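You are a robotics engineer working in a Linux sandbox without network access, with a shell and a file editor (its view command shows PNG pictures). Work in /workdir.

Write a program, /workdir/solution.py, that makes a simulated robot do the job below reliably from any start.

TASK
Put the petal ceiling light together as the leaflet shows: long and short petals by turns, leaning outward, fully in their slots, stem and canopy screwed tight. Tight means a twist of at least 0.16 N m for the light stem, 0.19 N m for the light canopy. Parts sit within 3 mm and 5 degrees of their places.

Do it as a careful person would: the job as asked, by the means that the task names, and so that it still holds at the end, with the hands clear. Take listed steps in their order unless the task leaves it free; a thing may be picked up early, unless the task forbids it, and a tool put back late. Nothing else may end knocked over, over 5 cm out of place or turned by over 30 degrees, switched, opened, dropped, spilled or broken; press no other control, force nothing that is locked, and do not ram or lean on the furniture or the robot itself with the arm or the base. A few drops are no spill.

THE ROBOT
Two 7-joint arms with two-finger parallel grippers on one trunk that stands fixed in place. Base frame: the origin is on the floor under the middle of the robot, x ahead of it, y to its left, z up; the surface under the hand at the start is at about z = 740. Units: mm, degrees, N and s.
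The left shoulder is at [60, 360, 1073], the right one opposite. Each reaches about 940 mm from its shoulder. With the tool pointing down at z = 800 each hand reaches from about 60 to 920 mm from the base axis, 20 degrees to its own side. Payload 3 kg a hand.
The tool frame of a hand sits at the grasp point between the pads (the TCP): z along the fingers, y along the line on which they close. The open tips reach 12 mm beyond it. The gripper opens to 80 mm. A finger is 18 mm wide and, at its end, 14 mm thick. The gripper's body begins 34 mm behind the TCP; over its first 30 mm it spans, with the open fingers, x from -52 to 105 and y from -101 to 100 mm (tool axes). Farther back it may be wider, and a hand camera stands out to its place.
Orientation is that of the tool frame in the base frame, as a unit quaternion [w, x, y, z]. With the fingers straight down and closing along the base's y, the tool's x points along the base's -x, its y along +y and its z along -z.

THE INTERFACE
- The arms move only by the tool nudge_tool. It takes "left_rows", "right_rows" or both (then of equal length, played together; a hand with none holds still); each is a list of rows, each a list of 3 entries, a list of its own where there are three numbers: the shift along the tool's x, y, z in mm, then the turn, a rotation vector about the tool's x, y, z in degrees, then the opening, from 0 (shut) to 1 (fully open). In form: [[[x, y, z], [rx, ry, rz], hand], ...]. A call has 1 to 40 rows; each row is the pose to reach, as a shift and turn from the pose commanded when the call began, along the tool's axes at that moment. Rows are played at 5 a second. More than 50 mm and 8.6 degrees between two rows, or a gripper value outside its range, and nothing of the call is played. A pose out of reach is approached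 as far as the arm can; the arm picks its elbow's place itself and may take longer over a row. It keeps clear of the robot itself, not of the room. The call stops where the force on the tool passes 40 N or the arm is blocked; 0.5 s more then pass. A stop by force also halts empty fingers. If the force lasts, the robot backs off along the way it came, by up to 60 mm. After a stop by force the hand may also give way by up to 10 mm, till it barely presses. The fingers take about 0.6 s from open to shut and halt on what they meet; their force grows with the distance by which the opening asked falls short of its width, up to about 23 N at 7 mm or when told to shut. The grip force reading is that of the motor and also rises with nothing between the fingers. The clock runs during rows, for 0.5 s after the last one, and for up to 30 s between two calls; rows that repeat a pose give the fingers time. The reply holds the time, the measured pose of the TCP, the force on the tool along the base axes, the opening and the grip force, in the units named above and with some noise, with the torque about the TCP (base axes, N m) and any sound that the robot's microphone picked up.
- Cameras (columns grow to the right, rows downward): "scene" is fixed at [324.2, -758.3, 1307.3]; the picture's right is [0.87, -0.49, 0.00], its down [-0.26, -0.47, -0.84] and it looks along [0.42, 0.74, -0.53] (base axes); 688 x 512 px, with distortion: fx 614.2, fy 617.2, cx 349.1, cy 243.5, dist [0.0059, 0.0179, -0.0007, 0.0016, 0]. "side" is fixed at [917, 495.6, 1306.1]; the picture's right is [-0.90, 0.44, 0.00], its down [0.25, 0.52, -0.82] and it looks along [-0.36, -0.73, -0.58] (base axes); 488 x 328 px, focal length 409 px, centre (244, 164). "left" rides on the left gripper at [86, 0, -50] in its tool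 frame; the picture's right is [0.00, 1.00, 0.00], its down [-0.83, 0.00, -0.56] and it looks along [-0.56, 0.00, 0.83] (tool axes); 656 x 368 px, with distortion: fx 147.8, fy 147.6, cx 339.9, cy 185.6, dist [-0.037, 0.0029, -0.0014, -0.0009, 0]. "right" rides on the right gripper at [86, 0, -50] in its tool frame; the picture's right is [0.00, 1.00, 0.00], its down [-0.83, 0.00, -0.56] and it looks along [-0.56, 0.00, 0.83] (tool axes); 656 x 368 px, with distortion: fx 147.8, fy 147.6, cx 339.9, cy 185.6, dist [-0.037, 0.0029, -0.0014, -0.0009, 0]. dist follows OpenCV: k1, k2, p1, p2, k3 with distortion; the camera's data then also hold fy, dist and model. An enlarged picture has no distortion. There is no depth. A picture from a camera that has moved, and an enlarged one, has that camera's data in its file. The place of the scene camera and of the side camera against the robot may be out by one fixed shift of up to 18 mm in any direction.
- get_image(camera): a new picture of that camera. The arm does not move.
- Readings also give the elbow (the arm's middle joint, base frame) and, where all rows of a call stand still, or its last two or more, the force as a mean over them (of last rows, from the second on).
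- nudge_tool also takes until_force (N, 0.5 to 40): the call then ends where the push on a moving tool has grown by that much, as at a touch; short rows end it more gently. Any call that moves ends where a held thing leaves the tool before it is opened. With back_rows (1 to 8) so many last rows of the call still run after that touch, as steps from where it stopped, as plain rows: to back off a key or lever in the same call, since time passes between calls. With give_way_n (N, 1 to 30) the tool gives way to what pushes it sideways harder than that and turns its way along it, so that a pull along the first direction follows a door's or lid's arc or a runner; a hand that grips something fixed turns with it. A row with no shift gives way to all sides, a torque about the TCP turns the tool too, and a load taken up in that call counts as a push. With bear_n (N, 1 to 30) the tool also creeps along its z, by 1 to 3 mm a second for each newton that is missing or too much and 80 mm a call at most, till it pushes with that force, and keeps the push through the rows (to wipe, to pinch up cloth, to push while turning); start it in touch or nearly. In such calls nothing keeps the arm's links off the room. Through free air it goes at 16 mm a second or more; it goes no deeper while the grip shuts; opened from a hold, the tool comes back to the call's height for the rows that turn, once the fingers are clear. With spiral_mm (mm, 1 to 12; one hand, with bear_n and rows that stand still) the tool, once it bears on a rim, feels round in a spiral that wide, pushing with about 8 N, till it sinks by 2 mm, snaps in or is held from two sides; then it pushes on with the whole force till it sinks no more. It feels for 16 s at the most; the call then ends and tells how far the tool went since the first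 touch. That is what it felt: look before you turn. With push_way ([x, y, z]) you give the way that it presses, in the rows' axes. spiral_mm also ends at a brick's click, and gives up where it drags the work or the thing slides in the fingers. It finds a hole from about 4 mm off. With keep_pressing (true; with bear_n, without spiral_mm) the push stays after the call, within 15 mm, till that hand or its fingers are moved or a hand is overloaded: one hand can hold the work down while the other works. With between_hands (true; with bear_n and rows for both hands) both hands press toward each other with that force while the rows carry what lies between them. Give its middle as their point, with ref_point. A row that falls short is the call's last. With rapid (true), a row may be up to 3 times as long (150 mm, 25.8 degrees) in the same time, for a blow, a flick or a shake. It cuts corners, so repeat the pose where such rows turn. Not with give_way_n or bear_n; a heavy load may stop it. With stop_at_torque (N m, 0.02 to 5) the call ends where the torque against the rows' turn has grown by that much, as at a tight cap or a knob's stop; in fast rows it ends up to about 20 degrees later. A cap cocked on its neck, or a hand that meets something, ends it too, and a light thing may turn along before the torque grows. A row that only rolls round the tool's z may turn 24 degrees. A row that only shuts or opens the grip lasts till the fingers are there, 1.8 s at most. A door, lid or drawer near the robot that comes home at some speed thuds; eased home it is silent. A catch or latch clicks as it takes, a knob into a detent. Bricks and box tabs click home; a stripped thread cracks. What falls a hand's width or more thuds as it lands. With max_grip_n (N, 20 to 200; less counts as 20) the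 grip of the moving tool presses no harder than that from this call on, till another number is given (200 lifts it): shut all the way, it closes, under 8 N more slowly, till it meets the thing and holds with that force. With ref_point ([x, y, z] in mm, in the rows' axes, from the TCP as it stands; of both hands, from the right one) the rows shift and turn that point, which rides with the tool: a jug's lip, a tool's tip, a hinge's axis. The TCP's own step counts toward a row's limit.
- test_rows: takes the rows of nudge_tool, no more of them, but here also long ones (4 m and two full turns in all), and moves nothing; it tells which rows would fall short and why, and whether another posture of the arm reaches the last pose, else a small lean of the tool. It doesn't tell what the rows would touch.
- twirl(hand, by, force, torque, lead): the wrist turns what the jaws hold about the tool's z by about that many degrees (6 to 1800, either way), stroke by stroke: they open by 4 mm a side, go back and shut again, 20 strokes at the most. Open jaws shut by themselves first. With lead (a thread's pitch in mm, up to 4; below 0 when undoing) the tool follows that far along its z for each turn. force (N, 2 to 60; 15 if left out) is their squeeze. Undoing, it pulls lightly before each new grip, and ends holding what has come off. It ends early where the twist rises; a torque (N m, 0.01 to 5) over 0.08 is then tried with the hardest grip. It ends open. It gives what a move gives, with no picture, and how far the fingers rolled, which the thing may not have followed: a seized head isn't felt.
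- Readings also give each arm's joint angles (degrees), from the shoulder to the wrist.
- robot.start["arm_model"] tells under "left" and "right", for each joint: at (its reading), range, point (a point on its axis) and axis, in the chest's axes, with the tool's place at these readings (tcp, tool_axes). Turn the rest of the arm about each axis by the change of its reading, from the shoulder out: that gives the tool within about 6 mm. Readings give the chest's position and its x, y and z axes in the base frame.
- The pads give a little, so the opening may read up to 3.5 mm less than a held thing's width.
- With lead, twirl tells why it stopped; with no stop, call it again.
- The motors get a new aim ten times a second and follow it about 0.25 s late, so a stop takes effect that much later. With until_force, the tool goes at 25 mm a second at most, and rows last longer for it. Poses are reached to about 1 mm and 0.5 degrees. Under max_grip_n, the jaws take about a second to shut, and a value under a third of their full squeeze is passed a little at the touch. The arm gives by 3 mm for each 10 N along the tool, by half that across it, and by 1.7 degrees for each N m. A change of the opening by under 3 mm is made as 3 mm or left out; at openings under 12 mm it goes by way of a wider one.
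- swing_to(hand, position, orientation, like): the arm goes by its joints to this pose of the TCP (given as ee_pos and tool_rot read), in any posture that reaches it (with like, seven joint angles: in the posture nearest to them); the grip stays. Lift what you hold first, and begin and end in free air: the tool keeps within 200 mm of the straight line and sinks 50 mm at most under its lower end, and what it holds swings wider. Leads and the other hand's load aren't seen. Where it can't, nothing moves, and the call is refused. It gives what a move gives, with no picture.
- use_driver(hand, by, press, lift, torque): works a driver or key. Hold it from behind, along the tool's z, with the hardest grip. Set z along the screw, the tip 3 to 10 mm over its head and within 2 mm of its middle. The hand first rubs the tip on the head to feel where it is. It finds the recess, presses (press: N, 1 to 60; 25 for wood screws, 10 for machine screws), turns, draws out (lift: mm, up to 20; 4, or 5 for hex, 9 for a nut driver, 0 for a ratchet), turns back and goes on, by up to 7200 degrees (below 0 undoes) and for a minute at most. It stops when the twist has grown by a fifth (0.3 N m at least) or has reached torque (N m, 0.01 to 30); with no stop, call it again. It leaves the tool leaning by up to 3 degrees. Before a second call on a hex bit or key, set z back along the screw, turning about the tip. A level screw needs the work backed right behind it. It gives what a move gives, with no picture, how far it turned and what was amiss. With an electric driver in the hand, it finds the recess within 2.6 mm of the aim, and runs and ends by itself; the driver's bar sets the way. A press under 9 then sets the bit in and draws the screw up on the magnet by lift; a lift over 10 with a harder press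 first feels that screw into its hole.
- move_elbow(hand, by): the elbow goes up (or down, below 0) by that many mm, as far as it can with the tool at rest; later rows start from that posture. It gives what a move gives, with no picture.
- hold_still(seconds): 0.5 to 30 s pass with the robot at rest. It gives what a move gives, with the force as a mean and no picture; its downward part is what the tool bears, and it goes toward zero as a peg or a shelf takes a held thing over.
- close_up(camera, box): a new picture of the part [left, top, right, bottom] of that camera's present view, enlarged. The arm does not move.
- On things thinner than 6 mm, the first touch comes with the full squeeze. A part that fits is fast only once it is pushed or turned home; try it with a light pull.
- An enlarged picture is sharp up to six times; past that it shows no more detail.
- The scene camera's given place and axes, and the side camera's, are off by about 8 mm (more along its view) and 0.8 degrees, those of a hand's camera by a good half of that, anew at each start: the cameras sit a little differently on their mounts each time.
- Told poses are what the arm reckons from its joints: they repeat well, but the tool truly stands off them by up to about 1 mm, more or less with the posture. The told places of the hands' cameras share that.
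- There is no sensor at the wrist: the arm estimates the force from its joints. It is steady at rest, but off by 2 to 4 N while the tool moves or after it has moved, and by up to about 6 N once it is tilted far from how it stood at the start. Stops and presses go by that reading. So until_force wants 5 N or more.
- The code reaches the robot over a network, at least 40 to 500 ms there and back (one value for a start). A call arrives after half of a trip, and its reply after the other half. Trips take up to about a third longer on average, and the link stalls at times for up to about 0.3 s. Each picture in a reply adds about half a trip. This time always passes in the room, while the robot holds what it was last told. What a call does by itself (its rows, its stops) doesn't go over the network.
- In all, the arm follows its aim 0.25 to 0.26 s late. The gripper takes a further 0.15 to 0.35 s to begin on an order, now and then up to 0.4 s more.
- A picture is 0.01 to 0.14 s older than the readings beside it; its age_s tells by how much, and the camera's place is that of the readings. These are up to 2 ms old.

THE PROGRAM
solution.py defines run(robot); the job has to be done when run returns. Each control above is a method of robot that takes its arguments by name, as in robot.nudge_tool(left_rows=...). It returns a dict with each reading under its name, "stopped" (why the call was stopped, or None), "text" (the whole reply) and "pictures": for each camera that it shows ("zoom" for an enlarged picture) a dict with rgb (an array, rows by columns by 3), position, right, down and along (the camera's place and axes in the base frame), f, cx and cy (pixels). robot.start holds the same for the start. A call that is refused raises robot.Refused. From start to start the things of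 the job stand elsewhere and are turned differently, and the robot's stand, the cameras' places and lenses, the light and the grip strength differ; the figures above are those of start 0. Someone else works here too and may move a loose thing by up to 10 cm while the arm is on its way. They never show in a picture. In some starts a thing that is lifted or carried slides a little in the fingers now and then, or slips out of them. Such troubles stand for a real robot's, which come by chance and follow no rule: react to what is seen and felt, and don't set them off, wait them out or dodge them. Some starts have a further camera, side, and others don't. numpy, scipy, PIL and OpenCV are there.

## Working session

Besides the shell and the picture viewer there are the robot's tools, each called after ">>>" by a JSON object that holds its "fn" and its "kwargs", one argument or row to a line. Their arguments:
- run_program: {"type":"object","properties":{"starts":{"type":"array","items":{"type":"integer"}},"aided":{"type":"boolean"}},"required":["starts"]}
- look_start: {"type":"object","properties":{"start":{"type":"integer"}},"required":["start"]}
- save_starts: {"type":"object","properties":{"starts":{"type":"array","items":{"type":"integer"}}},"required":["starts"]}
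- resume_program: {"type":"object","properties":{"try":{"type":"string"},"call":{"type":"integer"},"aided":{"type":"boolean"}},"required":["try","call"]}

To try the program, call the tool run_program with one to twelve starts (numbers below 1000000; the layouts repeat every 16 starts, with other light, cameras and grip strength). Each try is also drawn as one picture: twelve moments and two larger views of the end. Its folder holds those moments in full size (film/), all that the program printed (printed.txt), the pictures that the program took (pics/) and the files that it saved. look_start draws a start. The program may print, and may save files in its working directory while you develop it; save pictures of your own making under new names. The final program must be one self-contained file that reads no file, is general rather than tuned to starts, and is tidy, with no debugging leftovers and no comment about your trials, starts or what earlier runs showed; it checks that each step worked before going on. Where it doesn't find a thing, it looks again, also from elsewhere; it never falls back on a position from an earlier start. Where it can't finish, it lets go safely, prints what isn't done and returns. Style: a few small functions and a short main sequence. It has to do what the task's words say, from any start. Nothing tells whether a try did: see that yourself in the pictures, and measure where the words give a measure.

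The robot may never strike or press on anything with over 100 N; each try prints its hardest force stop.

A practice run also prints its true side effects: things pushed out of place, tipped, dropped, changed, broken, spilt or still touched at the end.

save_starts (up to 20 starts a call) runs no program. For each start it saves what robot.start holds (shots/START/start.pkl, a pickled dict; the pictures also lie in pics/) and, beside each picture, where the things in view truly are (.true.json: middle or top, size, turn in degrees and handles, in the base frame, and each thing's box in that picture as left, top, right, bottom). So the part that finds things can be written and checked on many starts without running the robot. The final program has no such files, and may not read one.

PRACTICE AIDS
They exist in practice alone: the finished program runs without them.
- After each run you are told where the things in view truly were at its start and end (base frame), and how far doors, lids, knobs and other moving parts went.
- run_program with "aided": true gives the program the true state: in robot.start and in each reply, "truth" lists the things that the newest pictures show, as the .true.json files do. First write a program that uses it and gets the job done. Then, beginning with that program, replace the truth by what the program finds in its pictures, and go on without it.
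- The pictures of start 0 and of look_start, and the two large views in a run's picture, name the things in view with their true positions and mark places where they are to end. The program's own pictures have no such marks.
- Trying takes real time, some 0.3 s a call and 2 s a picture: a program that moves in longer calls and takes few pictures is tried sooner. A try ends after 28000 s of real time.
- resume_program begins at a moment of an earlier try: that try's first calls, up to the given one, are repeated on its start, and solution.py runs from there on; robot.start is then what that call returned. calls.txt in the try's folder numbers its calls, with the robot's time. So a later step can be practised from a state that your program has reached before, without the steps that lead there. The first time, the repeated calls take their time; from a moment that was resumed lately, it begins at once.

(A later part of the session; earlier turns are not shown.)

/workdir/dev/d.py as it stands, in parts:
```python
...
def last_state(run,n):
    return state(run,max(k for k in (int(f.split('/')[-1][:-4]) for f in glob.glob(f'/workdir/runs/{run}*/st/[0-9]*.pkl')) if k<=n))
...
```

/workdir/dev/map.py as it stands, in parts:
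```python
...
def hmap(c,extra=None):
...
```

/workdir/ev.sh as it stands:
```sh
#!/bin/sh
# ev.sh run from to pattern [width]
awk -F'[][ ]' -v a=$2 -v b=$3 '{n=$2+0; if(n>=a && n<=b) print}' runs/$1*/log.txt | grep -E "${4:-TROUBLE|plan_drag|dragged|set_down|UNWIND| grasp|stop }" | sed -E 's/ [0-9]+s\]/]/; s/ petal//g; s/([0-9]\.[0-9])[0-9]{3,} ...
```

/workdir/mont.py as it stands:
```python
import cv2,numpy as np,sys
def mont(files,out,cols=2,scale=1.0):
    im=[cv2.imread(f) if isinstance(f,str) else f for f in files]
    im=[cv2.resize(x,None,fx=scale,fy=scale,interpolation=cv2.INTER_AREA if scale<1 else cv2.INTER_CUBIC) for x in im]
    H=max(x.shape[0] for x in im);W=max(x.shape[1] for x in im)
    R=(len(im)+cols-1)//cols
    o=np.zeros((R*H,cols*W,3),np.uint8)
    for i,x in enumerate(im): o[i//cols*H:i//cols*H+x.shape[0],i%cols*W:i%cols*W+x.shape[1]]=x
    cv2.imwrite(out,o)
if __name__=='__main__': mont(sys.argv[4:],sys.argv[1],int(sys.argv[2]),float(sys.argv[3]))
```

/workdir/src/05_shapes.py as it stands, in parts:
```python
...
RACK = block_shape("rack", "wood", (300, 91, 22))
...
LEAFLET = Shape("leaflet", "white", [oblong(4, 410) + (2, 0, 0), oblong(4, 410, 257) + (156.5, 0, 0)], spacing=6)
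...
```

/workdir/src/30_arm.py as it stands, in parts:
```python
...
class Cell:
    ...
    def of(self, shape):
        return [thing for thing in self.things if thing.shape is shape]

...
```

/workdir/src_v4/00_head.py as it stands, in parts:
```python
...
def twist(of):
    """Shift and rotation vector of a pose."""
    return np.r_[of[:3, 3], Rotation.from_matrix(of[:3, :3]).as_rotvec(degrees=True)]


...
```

>>> {"fn": "run_program", "kwargs": {
  "starts": [129,131,133,134,135,140,141,142],
  "aided": true
}}

```text
start 129: the program ran to its end; ended at 2170 s after 879 calls; force stops 0; side effects: none; picture: runs/030_start129/film.png
truly, at the start (base frame, mm): ceiling light hub middle [597.0, -24.0, 772.0], turned -98.0 degrees; long brass petal middle [519.0, -331.0, 746.0], turned 97.0 degrees; long brass petal middle [674.0, -198.0, 767.0], turned -171.0 degrees; long brass petal middle [735.0, -292.0, 813.0], turned -90.0 degrees; long brass petal middle [797.0, -292.0, 813.0], turned -90.0 degrees; long brass petal middle [782.0, -442.0, 746.0], turned 56.0 degrees; short copper petal middle [803.0, 180.0, 797.0], turned 98.0 degrees; short copper petal middle [742.0, 171.0, 797.0], turned 98.0 degrees; short copper petal middle [681.0, 162.0, 797.0], turned 98.0 degrees; short copper petal middle [740.0, 42.0, 748.0], turned 120.0 degrees; short copper petal middle [552.0, 163.0, 773.0], turned -54.0 degrees; opal light ring middle [733.0, -103.0, 755.0], turned -4.0 degrees; light stem middle [840.0, -80.0, 817.0], turned 90.0 degrees; light canopy middle [840.0, -160.0, 766.0], turned 90.0 degrees; copper petal block middle [680.0, 164.0, 751.0], turned 98.0 degrees; miniature lamp middle [685.0, 275.0, 757.0], turned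 -94.0 degrees
truly, at the end (base frame, mm): ceiling light hub middle [597.0, -18.0, 772.0], turned -117.0 degrees; long brass petal middle [672.0, -30.0, 818.0], turned -9.0 degrees; long brass petal middle [543.0, 35.0, 818.0], turned 135.0 degrees; long brass petal middle [529.0, -53.0, 818.0], turned -153.0 degrees; long brass petal middle [631.0, 50.0, 818.0], turned 63.0 degrees; long brass petal middle [609.0, -93.0, 818.0], turned -81.0 degrees; short copper petal middle [586.0, 47.0, 801.0], turned 99.0 degrees; short copper petal middle [568.0, -77.0, 801.0], turned -117.0 degrees; short copper petal middle [532.0, -8.0, 801.0], turned 171.0 degrees; short copper petal middle [656.0, 12.0, 801.0], turned 27.0 degrees; short copper petal middle [644.0, -64.0, 801.0], turned -45.0 degrees; opal light ring middle [597.0, -18.0, 781.0], turned 17.0 degrees; light stem middle [597.0, -18.0, 865.0], turned -151.0 degrees; light canopy middle [597.0, -18.0, 944.0], turned 16.0 degrees
calls 879 t2170 cpu401 mem378 [1, 5, 5, 1, 1] []

start 131: the program ran to its end; ended at 2392 s after 1020 calls; force stops 0; side effects: none; picture: runs/030_start131/film.png
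truly, at the start (base frame, mm): ceiling light hub middle [688.0, -16.0, 772.0], turned -91.0 degrees; long brass petal middle [548.0, -193.0, 746.0], turned 83.0 degrees; long brass petal middle [668.0, -166.0, 746.0], turned 10.0 degrees; long brass petal middle [711.0, -274.0, 813.0], turned -88.0 degrees; long brass petal middle [773.0, -271.0, 813.0], turned -88.0 degrees; long brass petal middle [835.0, -269.0, 813.0], turned -88.0 degrees; short copper petal middle [807.0, 230.0, 773.0], turned -120.0 degrees; short copper petal middle [735.0, 75.0, 748.0], turned -36.0 degrees; short copper petal middle [717.0, 216.0, 797.0], turned 84.0 degrees; short copper petal middle [655.0, 222.0, 797.0], turned 84.0 degrees; short copper petal middle [591.0, 283.0, 751.0], turned 52.0 degrees; opal light ring middle [575.0, 44.0, 755.0], turned 65.0 degrees; light stem middle [840.0, -30.0, 817.0], turned 90.0 degrees; light canopy middle [821.0, -122.0, 766.0], turned -135.0 degrees; miniature lamp middle [685.0, 325.0, 757.0], turned -94.0 degrees; brass petal block middle [711.0, -266.0, 751.0], turned -88.0 degrees
truly, at the end (base frame, mm): ceiling light hub middle [688.0, -16.0, 772.0], turned -100.0 degrees; long brass petal middle [674.0, -90.0, 818.0], turned -100.0 degrees; long brass petal middle [744.0, 37.0, 818.0], turned 44.0 degrees; long brass petal middle [655.0, 53.0, 818.0], turned 116.0 degrees; long brass petal middle [613.0, -26.0, 818.0], turned -172.0 degrees; long brass petal middle [755.0, -52.0, 818.0], turned -28.0 degrees; short copper petal middle [717.0, -75.0, 801.0], turned -64.0 degrees; short copper petal middle [700.0, 49.0, 801.0], turned 80.0 degrees; short copper petal middle [630.0, 15.0, 801.0], turned 152.0 degrees;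 short copper petal middle [641.0, -61.0, 801.0], turned -136.0 degrees; short copper petal middle [754.0, -7.0, 801.0], turned 8.0 degrees; opal light ring middle [688.0, -15.0, 781.0], turned 85.0 degrees; light stem middle [688.0, -16.0, 865.0], turned -137.0 degrees; light canopy middle [688.0, -16.0, 944.0], turned 41.0 degrees
calls 1020 t2392 cpu427 mem379 [1, 5, 5, 1, 1] ['88:ring is not in right hand', '467:short petal is not seen in left hand', '478:short petal is not seen in left hand', '480:short petal cannot be passed to other ha']

start 133: the program ran to its end; ended at 2170 s after 973 calls; force stops 0; side effects: light petal10 is still touched; picture: runs/030_start133/film.png
truly, at the start (base frame, mm): ceiling light hub middle [669.0, -119.0, 772.0], turned -101.0 degrees; long brass petal middle [480.0, -263.0, 751.0], turned 99.0 degrees; long brass petal middle [563.0, -327.0, 753.0], turned -149.0 degrees; long brass petal middle [676.0, -289.0, 813.0], turned -95.0 degrees; long brass petal middle [738.0, -295.0, 813.0], turned -95.0 degrees; long brass petal middle [799.0, -301.0, 813.0], turned -95.0 degrees; short copper petal middle [882.0, 159.0, 748.0], turned 96.0 degrees; short copper petal middle [747.0, 122.0, 797.0], turned 90.0 degrees; short copper petal middle [685.0, 122.0, 797.0], turned 90.0 degrees; short copper petal middle [606.0, 238.0, 746.0], turned -158.0 degrees; short copper petal middle [458.0, 115.0, 746.0], turned -169.0 degrees; opal light ring middle [484.0, -60.0, 755.0], turned -134.0 degrees; light stem middle [790.0, -80.0, 817.0], turned 90.0 degrees; light canopy middle [780.0, -146.0, 766.0], turned -11.0 degrees; miniature lamp middle [635.0, 275.0, 757.0], turned -94.0 degrees; miniature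 plant middle [705.0, 265.0, 764.0], turned -83.0 degrees
truly, at the end (base frame, mm): ceiling light hub middle [669.0, -119.0, 772.0], turned -100.0 degrees; long brass petal middle [480.0, -263.0, 751.0], turned 99.0 degrees; long brass petal middle [563.0, -327.0, 753.0], turned -149.0 degrees; long brass petal middle [676.0, -289.0, 813.0], turned -95.0 degrees; long brass petal middle [738.0, -295.0, 813.0], turned -95.0 degrees; long brass petal middle [799.0, -301.0, 813.0], turned -95.0 degrees; short copper petal middle [860.0, 185.0, 760.0], turned 99.0 degrees; short copper petal middle [603.0, -128.0, 801.0], turned -172.0 degrees; short copper petal middle [640.0, -60.0, 801.0], turned 116.0 degrees; short copper petal middle [657.0, -184.0, 801.0], turned -100.0 degrees; short copper petal middle [727.0, -151.0, 801.0], turned -28.0 degrees; opal light ring middle [669.0, -120.0, 781.0], turned 66.0 degrees; light stem middle [790.0, -80.0, 817.0], turned 90.0 degrees; light canopy middle [700.0, -482.0, 758.0], turned -71.0 degrees; miniature armchair middle [780.0, 285.0, 764.0], turned -96.0 degrees; miniature plant middle [705.0, 265.0, 764.0], turned -83.0 degrees
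 'too many'

calls 973 t2169 cpu600 mem446 [1, 4, 0, 0, 0] ['85:ring has been moved', '391:short petal is not in right hand', '493:left arm has no clear way', '547:right arm has no clear way', '596:left arm has no clear way', '649:right arm has no clear way', '697:left arm has no clear way', '767:short petal is not where it was', '973:left arm has no clear way', '973:left arm has no clear way', '973:left arm has no clear way', '973:left arm has no clear way']

start 134: the program ran to its end; ended at 2298 s after 1018 calls; force stops 0; side effects: none; picture: runs/030_start134/film.png
truly, at the start (base frame, mm): ceiling light hub middle [361.0, -302.0, 772.0], turned -71.0 degrees; long brass petal middle [472.0, -326.0, 753.0], turned -107.0 degrees; long brass petal middle [515.0, -266.0, 813.0], turned -75.0 degrees; long brass petal middle [575.0, -251.0, 813.0], turned -75.0 degrees; long brass petal middle [635.0, -432.0, 746.0], turned -50.0 degrees; long brass petal middle [695.0, -220.0, 813.0], turned -75.0 degrees; short copper petal middle [735.0, 119.0, 797.0], turned 93.0 degrees; short copper petal middle [673.0, 115.0, 797.0], turned 93.0 degrees; short copper petal middle [611.0, 111.0, 797.0], turned 93.0 degrees; short copper petal middle [549.0, 108.0, 797.0], turned 93.0 degrees; short copper petal middle [547.0, -37.0, 746.0], turned -24.0 degrees; opal light ring middle [690.0, -14.0, 755.0], turned 144.0 degrees; light stem middle [785.0, -102.0, 817.0], turned 91.0 degrees; light canopy middle [797.0, -175.0, 766.0], turned -174.0 degrees; brass petal block middle [573.0, -243.0, 751.0], turned -75.0 degrees; copper petal block middle [611.0, 114.0, 751.0], turned 93.0 degrees
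truly, at the end (base frame, mm): ceiling light hub middle [358.0, -301.0, 772.0], turned -87.0 degrees; long brass petal middle [316.0, -365.0, 818.0], turned -123.0 degrees; long brass petal middle [429.0, -275.0, 818.0], turned 21.0 degrees; long brass petal middle [354.0, -225.0, 818.0], turned 93.0 degrees; long brass petal middle [284.0, -281.0, 818.0], turned 165.0 degrees; long brass petal middle [405.0, -361.0, 818.0], turned -51.0 degrees; short copper petal middle [296.0, -324.0, 801.0], turned -159.0 degrees; short copper petal middle [394.0, -246.0, 801.0], turned 57.0 degrees; short copper petal middle [316.0, -250.0, 801.0], turned 129.0 degrees; short copper petal middle [361.0, -367.0, 801.0], turned -87.0 degrees; short copper petal middle [421.0, -319.0, 801.0], turned -15.0 degrees; opal light ring middle [358.0, -301.0, 781.0], turned 53.0 degrees; light stem middle [358.0, -301.0, 865.0], turned 94.0 degrees; light canopy middle [358.0, -301.0, 944.0], turned 25.0 degrees; miniature orange cushion middle [555.0, 450.0, 753.0], turned -92.0 degrees
calls 1018 t2298 cpu456 mem377 [1, 5, 5, 1, 1] ['672:left arm has no clear way']

start 135: the program ran to its end; ended at 1614 s after 588 calls; force stops 0; side effects: none; picture: runs/030_start135/film.png
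truly, at the start (base frame, mm): ceiling light hub middle [589.0, 22.0, 772.0], turned -85.0 degrees; long brass petal middle [492.0, -227.0, 748.0], turned -114.0 degrees; long brass petal middle [550.0, -121.0, 748.0], turned 69.0 degrees; long brass petal middle [719.0, -70.0, 748.0], turned 170.0 degrees; long brass petal middle [747.0, -192.0, 813.0], turned -90.0 degrees; long brass petal middle [809.0, -192.0, 813.0], turned -90.0 degrees; short copper petal middle [864.0, 275.0, 747.0], turned 82.0 degrees; short copper petal middle [722.0, 302.0, 748.0], turned 14.0 degrees; short copper petal middle [621.0, 131.0, 746.0], turned 0.0 degrees; short copper petal middle [579.0, 223.0, 773.0], turned 87.0 degrees; short copper petal middle [419.0, 266.0, 746.0], turned -103.0 degrees; opal light ring middle [728.0, 79.0, 755.0], turned 171.0 degrees; light stem middle [790.0, 20.0, 817.0], turned 90.0 degrees; light canopy middle [790.0, -60.0, 766.0], turned 90.0 degrees; miniature lamp middle [635.0, 375.0, 757.0], turned -94.0 degrees; miniature plant middle [705.0, 365.0, 764.0], turned -83.0 degrees
truly, at the end (base frame, mm): ceiling light hub middle [589.0, 22.0, 772.0], turned -85.0 degrees; long brass petal middle [492.0, -227.0, 748.0], turned -114.0 degrees; long brass petal middle [550.0, -121.0, 748.0], turned 69.0 degrees; long brass petal middle [719.0, -70.0, 748.0], turned 170.0 degrees; long brass petal middle [747.0, -192.0, 813.0], turned -90.0 degrees; long brass petal middle [809.0, -192.0, 813.0], turned -90.0 degrees; short copper petal middle [861.0, 272.0, 746.0], turned 65.0 degrees; short copper petal middle [546.0, 71.0, 801.0], turned 131.0 degrees; short copper petal middle [595.0, -44.0, 801.0], turned -85.0 degrees; short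 copper petal middle [624.0, 78.0, 801.0], turned 59.0 degrees; short copper petal middle [529.0, -4.0, 801.0], turned -157.0 degrees; opal light ring middle [589.0, 21.0, 781.0], turned 44.0 degrees; light stem middle [790.0, 20.0, 817.0], turned 90.0 degrees; light canopy middle [790.0, -60.0, 766.0], turned 90.0 degrees; miniature armchair middle [780.0, 385.0, 764.0], turned -96.0 degrees; miniature plant middle [705.0, 365.0, 764.0], turned -83.0 degrees
 'too many'

calls 588 t1614 cpu722 mem385 [1, 4, 0, 0, 0] ['442:no grasp is free on short petal', '469:no grasp is free on short petal', '522:no grasp is free on short petal', '528:no grasp is free on short petal', '534:no grasp is free on short petal', '540:no grasp is free on short petal', '546:no grasp is free on short petal', '552:no grasp is free on short petal', '558:no grasp is free on short petal', '564:no grasp is free on short petal', '570:no grasp is free on short petal', '576:no grasp is free on short petal']

start 140: the program ran to its end; ended at 2823 s after 1265 calls; force stops 0; side effects: model plant was pushed out of place; picture: runs/030_start140/film.png
truly, at the start (base frame, mm): ceiling light hub middle [672.0, 61.0, 772.0], turned 17.0 degrees; long brass petal middle [547.0, -285.0, 746.0], turned 145.0 degrees; long brass petal middle [619.0, -128.0, 764.0], turned -142.0 degrees; long brass petal middle [654.0, -204.0, 813.0], turned -93.0 degrees; long brass petal middle [716.0, -208.0, 813.0], turned -93.0 degrees; long brass petal middle [778.0, -211.0, 813.0], turned -93.0 degrees; short copper petal middle [846.0, 314.0, 746.0], turned 165.0 degrees; short copper petal middle [746.0, 341.0, 748.0], turned 142.0 degrees; short copper petal middle [691.0,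 164.0, 748.0], turned -139.0 degrees; short copper petal middle [451.0, 77.0, 746.0], turned -36.0 degrees; short copper petal middle [519.0, 193.0, 748.0], turned 133.0 degrees; opal light ring middle [790.0, 100.0, 763.0], turned 90.0 degrees; light stem middle [790.0, 20.0, 817.0], turned 90.0 degrees; light canopy middle [790.0, -60.0, 766.0], turned 90.0 degrees; miniature lamp middle [635.0, 375.0, 757.0], turned -94.0 degrees; brass petal block middle [655.0, -196.0, 751.0], turned -93.0 degrees
truly, at the end (base frame, mm): ceiling light hub middle [674.0, 63.0, 772.0], turned 0.0 degrees; long brass petal middle [736.0, 108.0, 818.0], turned 36.0 degrees; long brass petal middle [736.0, 19.0, 818.0], turned -36.0 degrees; long brass petal middle [598.0, 63.0, 818.0], turned -180.0 degrees; long brass petal middle [650.0, 135.0, 818.0], turned 108.0 degrees; long brass petal middle [651.0, -9.0, 818.0], turned -108.0 degrees; short copper petal middle [695.0, 1.0, 801.0], turned -72.0 degrees; short copper petal middle [621.0, 102.0, 801.0], turned 144.0 degrees; short copper petal middle [694.0, 126.0, 801.0], turned 72.0 degrees; short copper petal middle [621.0, 24.0, 801.0], turned -144.0 degrees; short copper petal middle [740.0, 63.0, 801.0], turned 0.0 degrees; opal light ring middle [674.0, 64.0, 781.0], turned 14.0 degrees; light stem middle [674.0, 63.0, 865.0], turned 48.0 degrees; light canopy middle [674.0, 63.0, 944.0], turned 31.0 degrees; miniature orange cushion middle [555.0, 550.0, 753.0], turned -92.0 degrees; miniature yellow cushion middle [565.0, 475.0, 753.0], turned -91.0 degrees
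calls 1265 t2823 cpu533 mem420 [1, 5, 5, 1, 1] ['629:short petal is not where it was', '684:short petal cannot be passed to other ha']

start 141: the program ran to its end; ended at 2554 s after 934 calls; force stops 0; side effects: none; picture: runs/030_start141/film.png
truly, at the start (base frame, mm): ceiling light hub middle [508.0, -98.0, 772.0], turned -177.0 degrees; long brass petal middle [611.0, -507.0, 760.0], turned -41.0 degrees; long brass petal middle [636.0, -199.0, 746.0], turned -146.0 degrees; long brass petal middle [691.0, -392.0, 813.0], turned -68.0 degrees; long brass petal middle [749.0, -369.0, 813.0], turned -68.0 degrees; long brass petal middle [806.0, -346.0, 813.0], turned -68.0 degrees; short copper petal middle [859.0, 72.0, 797.0], turned 90.0 degrees; short copper petal middle [861.0, 175.0, 746.0], turned 64.0 degrees; short copper petal middle [735.0, 72.0, 797.0], turned 90.0 degrees; short copper petal middle [624.0, -20.0, 746.0], turned -30.0 degrees; short copper petal middle [578.0, 72.0, 753.0], turned 147.0 degrees; opal light ring middle [586.0, 186.0, 755.0], turned -58.0 degrees; light stem middle [783.0, -149.0, 817.0], turned 86.0 degrees; light canopy middle [778.0, -229.0, 766.0], turned 86.0 degrees; miniature lamp middle [685.0, 225.0, 757.0], turned -94.0 degrees; copper petal block middle [735.0, 75.0, 751.0], turned 90.0 degrees
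truly, at the end (base frame, mm): ceiling light hub middle [506.0, -97.0, 772.0], turned 169.0 degrees; long brass petal middle [516.0, -172.0, 818.0], turned -83.0 degrees; long brass petal middle [581.0, -111.0, 818.0], turned -11.0 degrees; long brass petal middle [543.0, -30.0, 818.0], turned 61.0 degrees; long brass petal middle [454.0, -41.0, 818.0], turned 133.0 degrees; long brass petal middle [437.0, -129.0, 818.0], turned -155.0 degrees; short copper petal middle [552.0, -145.0, 801.0], turned -47.0 degrees; short copper petal middle [498.0, -31.0, 801.0], turned 97.0 degrees; short copper petal middle [474.0, -155.0, 801.0], turned -119.0 degrees; short copper petal middle [441.0, -85.0, 801.0], turned 169.0 degrees; short copper petal middle [566.0, -68.0, 801.0], turned 25.0 degrees; opal light ring middle [506.0, -96.0, 781.0], turned 49.0 degrees; light stem middle [506.0, -97.0, 865.0], turned 125.0 degrees; light canopy middle [506.0, -97.0, 944.0], turned 139.0 degrees
calls 934 t2554 cpu513 mem398 [1, 5, 5, 1, 1] ['448:short petal slipped from between fingers']

start 142: the program ran to its end; ended at 2840 s after 1160 calls; force stops 0; side effects: none; picture: runs/030_start142/film.png
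truly, at the start (base frame, mm): ceiling light hub middle [568.0, -3.0, 772.0], turned 21.0 degrees; long brass petal middle [451.0, -187.0, 746.0], turned -36.0 degrees; long brass petal middle [673.0, -142.0, 813.0], turned -90.0 degrees; long brass petal middle [778.0, -220.0, 746.0], turned -154.0 degrees; long brass petal middle [797.0, -142.0, 813.0], turned -90.0 degrees; long brass petal middle [859.0, -142.0, 813.0], turned -90.0 degrees; short copper petal middle [814.0, 275.0, 797.0], turned 81.0 degrees; short copper petal middle [753.0, 285.0, 797.0], turned 81.0 degrees; short copper petal middle [733.0, 109.0, 748.0], turned -5.0 degrees; short copper petal middle [662.0, 97.0, 746.0], turned 39.0 degrees; short copper petal middle [560.0, 95.0, 746.0], turned 29.0 degrees; opal light ring middle [734.0, 24.0, 755.0], turned 64.0 degrees; light stem middle [840.0, 70.0, 817.0], turned 90.0 degrees; light canopy middle [840.0, -10.0, 766.0], turned 90.0 degrees; brass petal block middle [735.0, -134.0, 751.0], turned -90.0 degrees; copper petal block middle [692.0, 297.0, 751.0], turned 81.0 degrees
truly, at the end (base frame, mm): ceiling light hub middle [567.0, -1.0, 772.0], turned 14.0 degrees; long brass petal middle [518.0, -60.0, 818.0], turned -130.0 degrees; long brass petal middle [608.0, -66.0, 818.0], turned -58.0 degrees; long brass petal middle [641.0, 18.0, 818.0], turned 14.0 degrees; long brass petal middle [496.0, 27.0, 818.0], turned 158.0 degrees; long brass petal middle [572.0, 75.0, 818.0], turned 86.0 degrees; short copper petal middle [503.0, -18.0, 801.0], turned -166.0 degrees; short copper petal middle [532.0, 55.0, 801.0], turned 122.0 degrees; short copper petal middle [610.0, 49.0, 801.0], turned 50.0 degrees; short copper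 petal middle [628.0, -25.0, 801.0], turned -22.0 degrees; short copper petal middle [563.0, -67.0, 801.0], turned -94.0 degrees; opal light ring middle [567.0, -2.0, 781.0], turned -43.0 degrees; light stem middle [567.0, -1.0, 865.0], turned -170.0 degrees; light canopy middle [567.0, -1.0, 944.0], turned 94.0 degrees; miniature orange cushion middle [605.0, 600.0, 753.0], turned -92.0 degrees
calls 1160 t2840 cpu488 mem400 [1, 5, 5, 1, 1] ['747:right arm was stopped: stopped in row 5 ', '748:right arm was stopped: stopped in row 2 ', '814:stem has been moved', '867:stem is not in left hand', '933:right arm was stopped: stopped in row 15']
```

```bash
cd /workdir && ./ev.sh 030_start133 380 980 'TROUBLE|plan_drag|dragged|set_down|UNWIND| grasp|stop |chose|stock|locate short' | cut -c1-190
```

```text
[391] stop nudge_tool ['right_rows'] row 4 (right hand): the held thing left the tool; the commanded pose is now the measured one
[391] TROUBLE Lost the short is not in the right hand
[432] stock cpu15 hub:1 rack:2 board:1 leaflet:2 ring:1 stem:1 canopy:1 short:5 long:5 clutter 29286
[432] chose mount short[623 -111 770] right
[440] locate short[622 -111 770] [0.6 -0.1 0.6 -0.5 -0.3 -0.3] s0.90 T[0.7 -0.3 0.2]
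[441] plan_drag right short[622 -111 770] inf [0.71, -0.43, -0.55] [-104.3 28. ] open 80.0 at [611.1 -86.5 777.2] [-0.1 0.1 -1. ] swing 0.0
[462] locate short[614 -104 769] [0. -0. -0. -0. -0. 0.] s0.95 T[1.3 -0.1 0.2]
[462] dragged [-8.6 6.7 -1. ] [-16. -6. 8.] s0.95 T[1.3 -0.1 0.2]
[462] chose mount short[614 -104 769] right
[466] locate short[614 -104 769] [0.2 -0. -0.2 -0.1 -0.2 -0.2] s0.87 T[1.3 -0.2 -0.1]
[467] plan_drag right short[614 -104 769] inf [0.48, -0.46, -0.75] [-18. 0.] open 80.0 at [618.5 -103.8 780.1] [0.3 -0.2 -0.9] swing -0.0
[483] locate short[596 -110 773] [0. 0. 0. -0. 0. -0.] s0.93 T[1.2 -0.8 0.6]
[483] dragged [-17.9 -6.5 4.2] [-30. 16. 10.] s0.93 T[1.2 -0.8 0.6]
[483] chose mount short[596 -110 773] left
[490] locate short[597 -112 773] [-1.6 0.2 -0.2 -0. -0. -0.3] s0.92 T[0.5 0.7 0.8]
[491] grasp w2/20@58 tilt34 c1.2 11.1
[491] plan_drag left short[597 -112 773] 11.1 [0.06, -0.82, -0.57] [-93.5 54. ] open 0.0 at [570.9 -92.5 746. ] [0.4 -0.1 -0.9] swing 0.0
[493] TROUBLE Lost the left arm has no clear way
[525] UNWIND left [-133.6 -43.1 115.4 89.1 39.8 73.5 -23.7] [0. -18.1 -4.7 123.6 -0.8 74.3 -4.4]
[537] stock cpu12 hub:1 rack:2 board:1 leaflet:2 ring:1 stem:1 canopy:1 short:5 long:5 clutter 37155
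[537] chose mount short[596 -110 774] right
[544] locate short[595 -110 774] [0.6 0.1 0.6 -0.4 -0.2 -1.1] s0.96 T[1.6 -1.1 0.4]
[545] grasp w2/20@58 tilt34 c1.2 11.5
[545] plan_drag right short[595 -110 774] 11.5 [0.05, -0.82, -0.58] [-93.5 54. ] open 0.0 at [578.1 -90.6 746. ] [0.4 -0.5 -0.8] swing 0.0
[547] TROUBLE Lost the right arm has no clear way
[551] UNWIND right [-99.3 26.3 119.1 146.7 -46.6 22.2 26.3] [0. -18.4 -4.4 123.6 -1.2 74.3 -3.8]
[589] stock cpu11 hub:1 rack:2 board:1 leaflet:2 ring:1 stem:1 canopy:1 short:5 long:5 clutter 37147
[589] chose mount short[596 -110 774] left
[593] locate short[596 -111 773] [-1. 0.5 0.2 -0.5 -0.1 -1.7] s0.91 T[0.5 0.2 0.9]
[594] grasp w2/20@58 tilt34 c1.2 16.1
[594] plan_drag left short[596 -111 773] 16.1 [0.06, -0.82, -0.57] [-93.5 54. ] open 0.0 at [570.8 -92. 746. ] [0.1 -0.5 -0.9] swing 0.0
[596] TROUBLE Lost the left arm has no clear way
[638] stock cpu11 hub:1 rack:2 board:1 leaflet:2 ring:1 stem:1 canopy:1 short:5 long:5 clutter 29820
[638] chose mount short[596 -110 774] right
[646] locate short[596 -110 774] [0.4 0.4 0.6 -0.1 -0.1 -1.4] s0.86 T[1.4 -1. 0.5]
[647] grasp w2/20@58 tilt34 c1.2 16.5
[647] plan_drag right short[596 -110 774] 16.5 [0.06, -0.82, -0.57] [-93.5 54. ] open 0.0 at [570. -90.9 746. ] [0.1 -0.5 -0.9] swing 0.0
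[649] TROUBLE Lost the right arm has no clear way
[690] stock cpu11 hub:1 rack:2 board:1 leaflet:2 ring:1 stem:1 canopy:1 short:5 long:5 clutter 37197
[690] chose mount short[596 -110 774] left
[694] locate short[596 -111 774] [-1.1 0.6 0.2 -0.4 0.1 -1.5] s0.92 T[0.6 0.2 0.5]
[695] grasp w2/20@58 tilt34 c1.2 16.0
[695] plan_drag left short[596 -111 774] 16.0 [0.06, -0.82, -0.57] [-8.7 5. ] open 80.0 at [567.2 -109.8 742. ] [0.6 0.5 -0.6] swing -2.0
[697] TROUBLE Lost the left arm has no clear way
[717] UNWIND right [-92.2 -30.5 110.2 102.2 33.2 84.4 8.4] [0.1 -18.8 -4.4 124.1 -1.2 74.2 -3.9]
[723] UNWIND left [-150.9 73.4 129.8 148.9 -47.6 94.3 5.4] [-0.3 -17.9 -4. 123. -1.8 74.7 -3.2]
[741] stock cpu11 hub:1 rack:2 board:1 leaflet:2 ring:1 stem:1 canopy:1 short:5 long:5 clutter 39018
[741] chose mount short[596 -110 774] right
[749] locate short[596 -110 773] [-0.1 0.1 0.8 -0.8 -0.3 -1.7] s0.84 T[1.4 -0.6 0.6]
[750] grasp w2/20@58 tilt34 c1.2 16.5
[750] plan_drag right short[596 -110 773] 16.5 [0.05, -0.82, -0.57] [0. 16.] open 80.0 at [557.8 -108.8 742. ] [0.4 0.4 -0.8] swing -11.0
[767] TROUBLE Lost the short is not where it was
[806] stock cpu17 hub:1 rack:2 board:1 leaflet:2 ring:1 stem:1 canopy:1 short:5 long:5 clutter 30323
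[806] chose mount short[603 -93 767] right
[814] locate short[602 -92 767] [0.1 0.4 1.1 -0.9 0.3 -1.5] s0.92 T[0.8 -0.8 0.5]
[815] plan_drag right short[602 -92 767] inf [0.43, -0.61, -0.67] [-93.5 54. ] open 0.0 at [582.6 -58.1 746. ] [0.3 -0.2 -0.9] swing 0.0
[834] locate short[596 -95 766] [0. -0. -0. 0. 0. -0.] s0.91 T[1.1 -0.3 0.3]
[834] dragged [-6.3 -2.4 -0.9] [-6. 5. 8.] s0.91 T[1.1 -0.3 0.3]
[836] chose mount short[596 -95 766] right
[841] locate short[595 -95 766] [0.3 -0.3 0.3 -0.7 -0.2 -0.7] s0.83 T[1.5 -0.5 0.2]
[842] plan_drag right short[595 -95 766] inf [0.36, -0.7, -0.62] [-86.9 23.3] open 80.0 at [601.8 -92.3 775.3] [-0.2 -0.2 -0.9] swing 0.0
[863] locate short[515 -66 746] [0. -0. -0. -0. -0. -0.] s0.98 T[0.5 -0.5 0. ]
[863] dragged [-81. 28.1 -19.8] [51. -5. 16.] s0.98 T[0.5 -0.5 0. ]
[863] chose mount short[515 -66 746] left
[870] locate short[515 -68 746] [-0.6 -1.1 -1.1 -0. 0. 0.1] s0.93 T[-0.2 1. -0. ]
[870] grasp w39/51@56 tilt15 c0.5 5.3
[931] locate short[656 -184 801] [1.1 0.2 -1. 0.1 1.7 0. ] s0.86 T[0.9 -0.4 0.4]
[932] chose mount short[882 159 748] left
[940] locate short[882 158 748] [0. -0.3 -0.7 -0.5 0.4 -0.4] s0.99 T[0.4 0.7 0.1]
[940] plan_drag left short[882 158 748] inf [0.85, -0.0, -0.53] [-25.5 25.5] open 80.0 at [882.3 152.3 758.1] [0.3 -0.4 -0.9] swing -0.0
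[957] locate short[856 182 746] [0. -0. -0. 0. 0. 0.] s0.99 T[-0.4 0.6 -0.4]
[957] dragged [-25.2 24.1 -1.6] [2. 1. 3.] s0.99 T[-0.4 0.6 -0.4]
[957] chose mount short[856 182 746] left
[962] locate short[856 182 746] [-0.4 -0.1 0.2 -0.4 -0.2 -0.5] s0.96 T[-0.4 0.7 0.1]
[962] grasp w37/49@34 tilt10 c1.8 7.6
[973] TROUBLE Lost the left arm has no clear way
[973] TROUBLE Lost the left arm has no clear way
[973] TROUBLE Lost the left arm has no clear way
[973] TROUBLE Lost the left arm has no clear way
[973] TROUBLE Trouble the short could not be passed on
[973] set_down short[860 184 759]
[973] TROUBLE Lost the left arm has no clear way
```

```bash
cd /workdir && ./ev.sh 030_start135 380 540 'TROUBLE|plan_drag|dragged|set_down|UNWIND| grasp|stop |chose|stock|locate short' | cut -c1-190; echo; ./ev.sh 030_start140 380 760 'TROUBLE|plan_drag|dragged|set_down|UNWIND| grasp|stop |chose|stock|locate short'| cut -c1-190
```

```text
[433] locate short[545 73 801] [1.2 -0.2 -1.1 0.2 2.3 0.5] s0.96 T[0.6 -1.9 0.3]
[434] chose mount short[869 273 746] left
[442] locate short[869 274 746] [-0. 0.2 0.2 0.1 0. 0.2] s0.99 T[-0.9 0.4 -0.3]
[442] plan_drag left short[869 274 746] inf [0.86, 0.01, -0.51] None
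[442] TROUBLE Trouble no grasp is free on the short
[442] chose mount short[869 274 746] left
[447] locate short[869 274 746] [0.1 -0.4 0.2 0.1 0.1 -0. ] s0.99 T[-0.7 0.1 -0.3]
[447] plan_drag left short[869 274 746] inf [0.86, 0.01, -0.5] [-5.2 -3. ] open 80.0 at [895. 298.6 746. ] [0. 0.2 -1. ] swing -0.0
[464] locate short[865 271 746] [-0. -0. -0. -0. 0. -0.] s0.99 T[-0.9 -0. -0.5]
[464] dragged [-3.7 -2.9 0.2] [-1. -1. 2.] s0.99 T[-0.9 -0. -0.5]
[464] chose mount short[865 271 746] left
[469] locate short[865 271 746] [-0.1 -0.2 -0.1 0. -0. 0.1] s0.97 T[-0.7 0. -0.4]
[469] plan_drag left short[865 271 746] inf [0.86, 0.02, -0.51] None
[469] TROUBLE Trouble no grasp is free on the short
[469] chose mount short[865 271 746] left
[474] locate short[865 271 746] [-0.3 0.2 0. -0. 0.2 -0.2] s0.97 T[-0.8 0.2 -0.2]
[474] plan_drag left short[865 271 746] inf [0.86, 0.02, -0.5] [-5.2 -3. ] open 80.0 at [884.6 308.9 751.6] [-0. -0. -1.] swing -0.0
[492] locate short[864 271 747] [-0. -0. -0. 0. 0. 0.] s0.98 T[0.2 0. -1.1]
[492] dragged [-1. 0.2 0.9] [0. 0. 1.] s0.98 T[0.2 0. -1.1]
[492] chose mount short[864 271 747] left
[497] locate short[864 271 746] [-1.1 0.2 0.8 -0.1 -0. -0.2] s0.98 T[-0. -0. 0.3]
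[497] plan_drag left short[864 271 746] inf [0.86, 0.02, -0.5] [-5.2 -3. ] open 80.0 at [874.8 269.9 746. ] [-0. 0.1 -1. ] swing -0.0
[516] locate short[862 271 746] [-0. 0. 0. 0. 0. -0.] s0.98 T[-0.6 0.8 -0.1]
[516] dragged [-2.4 0.2 0.4] [1. 1. 3.] s0.98 T[-0.6 0.8 -0.1]
[516] chose mount short[862 271 746] left
[522] locate short[861 271 747] [0.5 -0.2 -0.2 0.1 0. 0.1] s0.98 T[-0.5 0.6 -0.6]
[522] plan_drag left short[861 271 747] inf [0.86, -0.01, -0.5] None
[522] TROUBLE Trouble no grasp is free on the short
[522] chose mount short[861 271 747] left
[528] locate short[861 271 747] [-0.1 0.1 -0.4 0.1 -0. 0. ] s0.99 T[-0.4 1.1 -0.7]
[528] plan_drag left short[861 271 747] inf [0.86, -0.01, -0.5] None
[528] TROUBLE Trouble no grasp is free on the short
[528] chose mount short[861 271 747] left
[534] locate short[862 271 746] [-0.1 0. 0.4 -0.1 0. -0.1] s0.99 T[-0.5 0.8 -0.5]
[534] plan_drag left short[862 271 746] inf [0.86, -0.01, -0.5] None
[534] TROUBLE Trouble no grasp is free on the short
[534] chose mount short[862 271 746] left
[540] locate short[861 271 747] [0.1 -0.1 -0.1 0. 0.1 0.1] s0.98 T[-0.4 0.8 -0.6]
[540] plan_drag left short[861 271 747] inf [0.86, -0.01, -0.5] None
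[540] TROUBLE Trouble no grasp is free on the short
[540] chose mount short[861 271 747] left

[426] locate short[609 84 801] [2.1 -0.1 -0.8 -0.3 1.3 0.8] s0.82 T[0.7 -1.3 -0.1]
[427] chose mount short[846 314 746] left
[434] locate short[847 315 747] [0.3 0.7 -1.4 -1.3 -0.6 -1.5] s0.88 T[-1.2 -0.6 -0.5]
[434] grasp w39/51@53 tilt0 c1.1 7.6
[453] UNWIND right [-151.2 73.2 130. 149.1 -47.3 93.8 5.5] [-0.4 -17.3 -4. 122.6 -1.6 75.2 -3.4]
[500] locate short[709 9 800] [-0. -0.7 -2.2 0.3 2.1 0.1] s0.70 T[1.2 -2.2 1.1]
[501] chose mount short[519 194 747] left
[509] locate short[519 193 748] [0.6 0.5 -0.6 -0.2 -0.2 -0.7] s1.00 T[-0. -0.3 0.1]
[509] grasp w13/25@-15 tilt9 c1.7 6.8
[549] UNWIND left [-149.3 74.9 129.4 148.5 -48.6 95.8 6.5] [-0.4 -17.9 -4. 123.1 -1.3 74.8 -3.7]
[610] set_down short[541 -202 875]
[621] chose mount short[400 -40 756] right
[629] TROUBLE Lost the short is not where it was
[668] stock cpu14 hub:1 rack:2 board:1 leaflet:2 ring:1 stem:1 canopy:1 short:5 long:5 clutter 68391
[668] chose mount short[416 -56 749] left
[673] locate short[417 -57 749] [0.3 0.7 -0.1 -0. 0.9 -0.6] s0.82 T[-0.9 0.7 -0.6]
[673] grasp w13/25@-15 tilt9 c1.7 6.7
[684] TROUBLE Trouble the short cannot be passed to the other hand
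[684] set_down short[418 -59 885]
[692] chose mount short[400 -40 745] right
[700] locate short[398 -37 746] [0.7 -3.2 1. -6.2 0.4 -11.3] s0.99 T[-0.3 -0.7 0.1]
[700] grasp w39/51@47 tilt0 c0.3 4.5
[717] UNWIND left [-149.5 75.4 129.8 148.9 -48.7 96. 7. ] [-0.1 -18. -4.2 123.2 -1.4 74.7 -4.2]
[759] locate short[735 80 801] [1.4 0.4 -0.2 -1.7 1. 0.6] s0.80 T[-0.2 -0.2 -0.3]
[760] chose mount long[655 -203 812] right
```

```bash
cd /workdir && ./ev.sh 030_start135 0 440 'TROUBLE|plan_drag|dragged|set_down|UNWIND| grasp|stop |chose|stock' | cut -c1-190; ./ev.sh 030_start140 0 430 'TROUBLE|plan_drag|dragged|set_down|UNWIND| grasp|stop |chose|stock' | cut -c1-190; ls runs/030_start135 runs/030_start135/film; ls runs/030_start135/o | sed -n '/^04[3-6]/p'
```

```text
[74] stock cpu92 hub:1 rack:2 board:1 leaflet:2 ring:1 stem:1 canopy:1 short:5 long:5 clutter 71303
[74] chose mount ring[728 79 756] left
[81] grasp Fw48/62@23 tilt0 c0.1 0.2
[110] chose mount short[621 131 747] left
[114] grasp w39/51@46 tilt0 c0.9 5.2
[173] chose mount short[580 223 773] right
[177] grasp w13/25@-10 tilt13 c0.0 4.4
[239] chose mount short[419 266 746] right
[247] grasp w39/51@47 tilt0 c0.3 4.9
[307] chose mount short[865 274 747] left
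[312] plan_drag left short[865 274 747] inf [0.85, 0.17, -0.5] [11.6 -3.1] open 80.0 at [841.4 289.7 742. ] [-0.1 -0. -1. ] swing 9.0
[327] dragged [4.1 -0.6 -0.7] [4. 8. -5.] s0.96 T[-0.6 0.5 -0.4]
[327] chose mount short[723 301 747] left
[331] plan_drag left short[722 301 749] inf [0.75, 0.48, -0.46] [-27.7 -16. ] open 0.0 at [687. 334.5 742. ] [0.1 0.2 -1. ] swing 18.0
[346] dragged [-2.3 -4.2 -0.8] [-0. -0. 7.] s0.98 T[-1.1 0.9 0. ]
[348] chose mount short[720 297 748] left
[352] plan_drag left short[720 297 748] inf [0.76, 0.47, -0.45] [-46.4 12.4] open 0.0 at [778.7 291.8 742. ] [0.1 0.2 -1. ] swing -0.0
[367] dragged [-28.3 1. 0.1] [-0. 0. -1.] s0.99 T[-0.8 -0.2 -0. ]
[369] chose mount short[692 298 748] left
[373] grasp w13/25@-15 tilt9 c1.7 6.7
[434] chose mount short[869 273 746] left
 grasp = pick(cell, arm, thing, views)
 raise Trouble(f"no grasp is free on the {thing.shape.name}")
[74] stock cpu104 hub:1 rack:2 board:1 leaflet:2 ring:1 stem:1 canopy:1 short:5 long:5 clutter 69590
[74] chose mount ring[789 100 764] left
[82] grasp Fw48/62@23 tilt10 c0.5 0.9
[111] chose move_aside canopy[789 -59 767] right
[119] grasp w56/70@29 tilt15 c1.0 5.5
[132] set_down canopy[790 -58 920]
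[145] chose mount short[451 77 747] left
[152] grasp w39/51@47 tilt0 c0.3 4.4
[213] chose mount short[690 164 750] left
[221] plan_drag left short[691 165 748] inf [0.75, 0.47, -0.46] [-110.1 -29.5] open 0.0 at [757. 170. 742.] [0.1 -0.1 -1. ] swing 0.0
[239] dragged [-58.9 -5.3 -1.5] [-0. 1. -2.] s0.93 T[0. 0.7 1.4]
[241] chose mount short[632 159 747] left
[246] plan_drag left short[633 160 748] inf [0.74, 0.48, -0.46] [-72.1 -72.1] open 0.0 at [665.5 161.9 749.8] [-0. -0. -1.] swing 0.0
[266] dragged [-29.8 -12.1 0.1] [-58. 1. -5.] s0.99 T[0.2 0.3 -0.1]
[268] chose mount short[603 148 748] right
[276] plan_drag right short[602 149 748] inf [0.75, -0.48, -0.45] [-76.4 -76.4] open 0.0 at [618.6 151. 755.1] [0.2 -0.1 -1. ] swing 0.0
[297] dragged [-77.2 -80.3 -2. ] [28. -1. -0.] s0.98 T[1. -2.1 0.2]
[299] chose mount short[525 69 746] right
[303] grasp w39/51@47 tilt1 c0.3 4.4
[362] chose mount short[745 341 748] left
[366] grasp w13/25@-15 tilt8 c1.7 7.6
[427] chose mount short[846 314 746] left
runs/030_start135:
calls.txt
film
film.png
log.txt
o
pics
printed.txt
solution.py
st

runs/030_start135/film:
00_0s.png
01_45s.png
02_101s.png
03_186s.png
04_274s.png
05_389s.png
06_486s.png
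07_692s.png
08_954s.png
09_1181s.png
10_1418s.png
11_1614s.png
0433_sh.jpg
0434_hu.jpg
0442_sh.jpg
0447_sh.jpg
0451_sh.jpg
0464_sh.jpg
0469_sh.jpg
```

View /workdir/runs/030_start135/film.png

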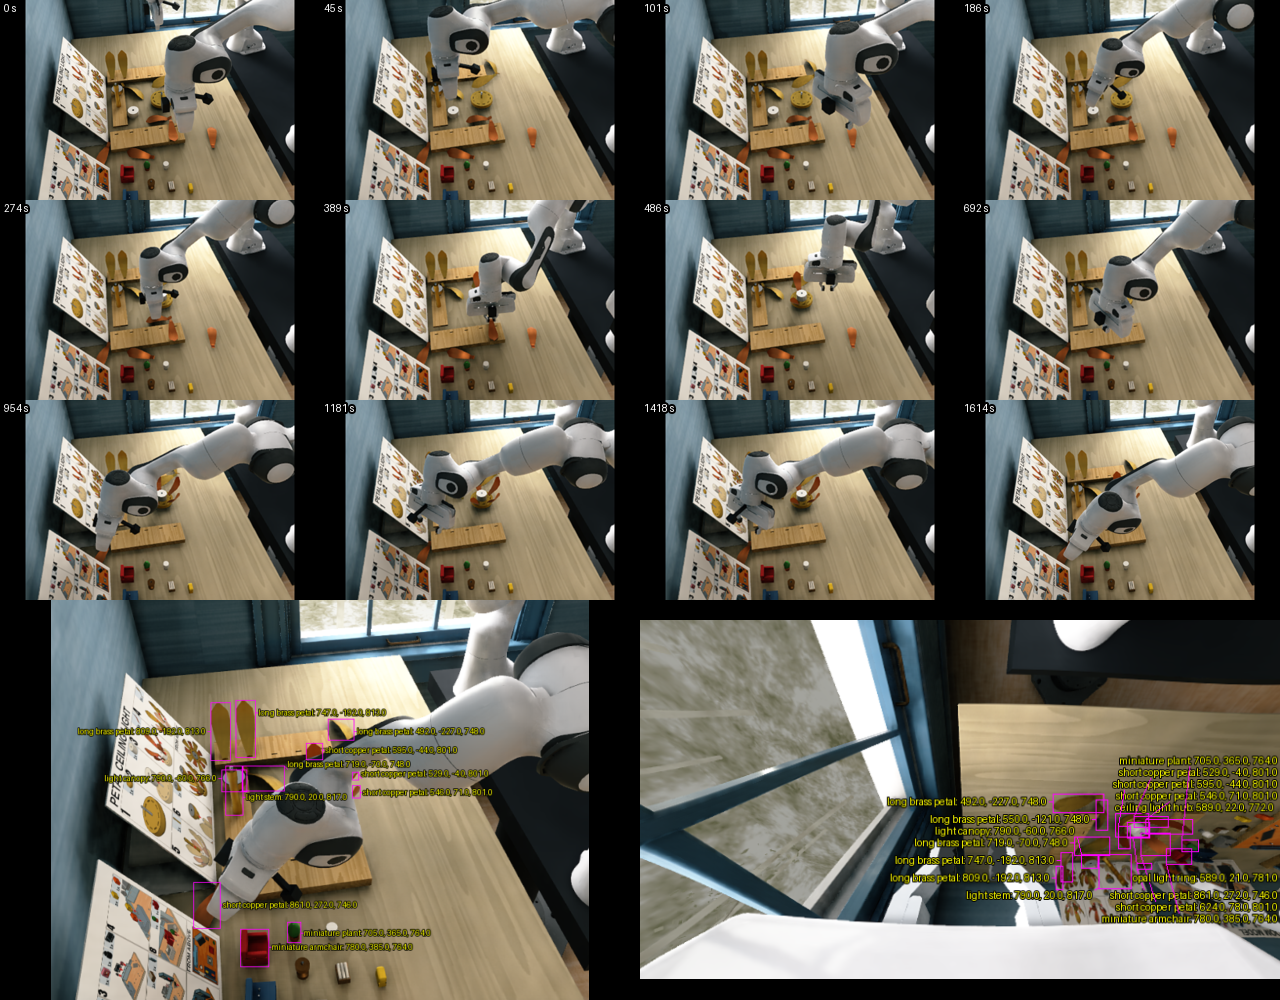

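```bash
cd /workdir && cat dev/map.py; cat dev/t18.py; python3 mont.py v/a.png 2 0.8 runs/030_start135/o/0311_sh.jpg runs/030_start135/o/0442_sh.jpg; ls runs/030_start135/o | sed -n '/^03[0-2]/p'
```

```text
exec(open('/workdir/dev/d.py').read())
def hmap(c,extra=None):
    im=np.full((760,1300,3),255,np.uint8)
    def dots(P,col,r):
        P=P[np.argsort(P[:,2])]
        for x,y,z in P:
            k=1-min(1,(z-740)/150)*.8; u,v=int(700-y),int(1050-x); cv2.rectangle(im,(u-r,v-r),(u+r,v+r),[int(k*q) for q in col],-1)
    dots(c.clutter,(200,200,255),2)
    for t in c.things: dots(skin_of(t.solids()),(255,220,150) if t.shape not in PARTS else (60,255,60),1)
    return im
if __name__=='__main__': mont([cv2.resize(hmap(fake(int(l))),None,fx=.55,fy=.55,interpolation=cv2.INTER_AREA) for l in sys.argv[1:]],'v/map.png',2)
from d import *
from map import hmap
ims=[]; rng=np.random.default_rng(1)
for run,n,xy in(('027_start69',380,(881,158)),('027_start69',452,(859,196)),('027_start69',512,(888,193)),('027_start69',843,(895,190))):
    c=last_state(run,n); th=near(c,*xy); arm=c.arms[1]
    im=hmap(c); P0=moved(th.pose,th.shape.middle)
    for it in range(5):
        cost,g=best_grasp(c,arm,th); print(n,it,moved(th.pose,th.shape.middle),round(cost,1),g and gdesc(g,th.pose))
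        if cost<AWKWARD: break
        t=time.time(); p=plan_drag(c,arm,th,cost); print('  t',round(time.time()-t),p and (p.way[:2],p.opening,p.spot,p.tool[:3,2],twist(p.poses[0]@inverse(th.pose))[5].round()))
        if not p: break
        th.pose=shift(*rng.normal(0,1.5,2))@p.poses[0]; col=[(0,0,255),(0,160,0),(255,0,255),(0,0,0),(255,0,0)][it]
        cv2.polylines(im,[cv2.convexHull(np.int32((700,1050)-moved(th.pose,th.shape.skin)[:,1::-1]))],True,col)
        a=np.int32((700,1050)-p.spot[1::-1]); cv2.arrowedLine(im,tuple(a.tolist()),tuple((a-p.way[1::-1]).astype(int).tolist()),col)
    u,v=int(700-P0[1]),int(1050-P0[0]); ims.append(cv2.resize(im[max(0,v-100):v+200,u-140:u+140],(420,450)))
cv2.imwrite('/workdir/v/a.png',np.hstack(ims))
0306_sh.jpg
0307_hu.jpg
0312_sh.jpg
0316_sh.jpg
0327_sh.jpg[ WARN:0@0.021] global loadsave.cpp:275 findDecoder imread_('runs/030_start135/o/0311_sh.jpg'): can't open/read file: check file path/integrity
Traceback (most recent call last):
  File "/workdir/mont.py", line 10, in <module>
    if __name__=='__main__': mont(sys.argv[4:],sys.argv[1],int(sys.argv[2]),float(sys.argv[3]))
                             ~~~~^^^^^^^^^^^^^^^^^^^^^^^^^^^^^^^^^^^^^^^^^^^^^^^^^^^^^^^^^^^^^^
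  File "/workdir/mont.py", line 4, in mont
    im=[cv2.resize(x,None,fx=scale,fy=scale,interpolation=cv2.INTER_AREA if scale<1 else cv2.INTER_CUBIC) for x in im]
        ~~~~~~~~~~^^^^^^^^^^^^^^^^^^^^^^^^^^^^^^^^^^^^^^^^^^^^^^^^^^^^^^^^^^^^^^^^^^^^^^^^^^^^^^^^^^^^^^^
cv2.error: OpenCV(4.12.0) /io/opencv/modules/imgproc/src/resize.cpp:4208: error: (-215:Assertion failed) !ssize.empty() in function 'resize'
```

```bash
cd /workdir && python3 mont.py v/a.png 1 0.9 runs/030_start135/o/0312_sh.jpg runs/030_start135/o/0442_sh.jpg; cd dev; cat > t.py <<'EOF'
from d import *
from map import hmap
ims=[]
for run,n in(('030_start135',307),('030_start135',434),('030_start133',957),('030_start140',427)):
    c=last_state(run,n); im=hmap(c)
    for t in c.of(LEAFLET)+c.of(RACK): print(run,t.shape.name,twist(t.pose).round(1))
    ims.append(cv2.resize(im[40:440,200:700],None,fx=1.2,fy=1.2))
cv2.imwrite('/workdir/v/b.png',np.vstack([np.hstack(ims[:2]),np.hstack(ims[2:])]))
EOF
python3 t.py
```

```text
030_start135 leaflet [844.3 544.4 746.3  -0.   -0.   -0.1]
030_start135 leaflet [844.3  16.9 745.9   0.    0.    0.1]
030_start135 rack [ 681.8 -182.9  741.3   -0.     0.   180. ]
030_start135 rack [686.  224.4 740.1   0.    0.    0. ]
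030_start135 leaflet [844.3 544.4 746.3  -0.   -0.   -0.1]
030_start135 leaflet [844.3  16.9 745.9   0.    0.    0.1]
030_start135 rack [ 681.8 -182.9  741.3   -0.     0.   180. ]
030_start135 rack [686.  224.4 740.1   0.    0.    0. ]
030_start133 leaflet [843.8 455.5 745.1  -0.   -0.    0. ]
030_start133 leaflet [841.8 -75.3 747.5   0.   -0.   -0.1]
030_start133 rack [684.8 124.2 739.8  -0.    0.  180. ]
030_start133 rack [ 675.2 -280.9  740.4   -0.     0.    -5.3]
030_start140 leaflet [843.5 544.8 744.6  -0.    0.    0. ]
030_start140 leaflet [848.   14.4 737.5   0.   -0.    0. ]
030_start140 rack [685.  224.2 740.    0.   -0.  180. ]
030_start140 rack [ 655.2 -195.3  741.4    0.     0.   177. ]
```

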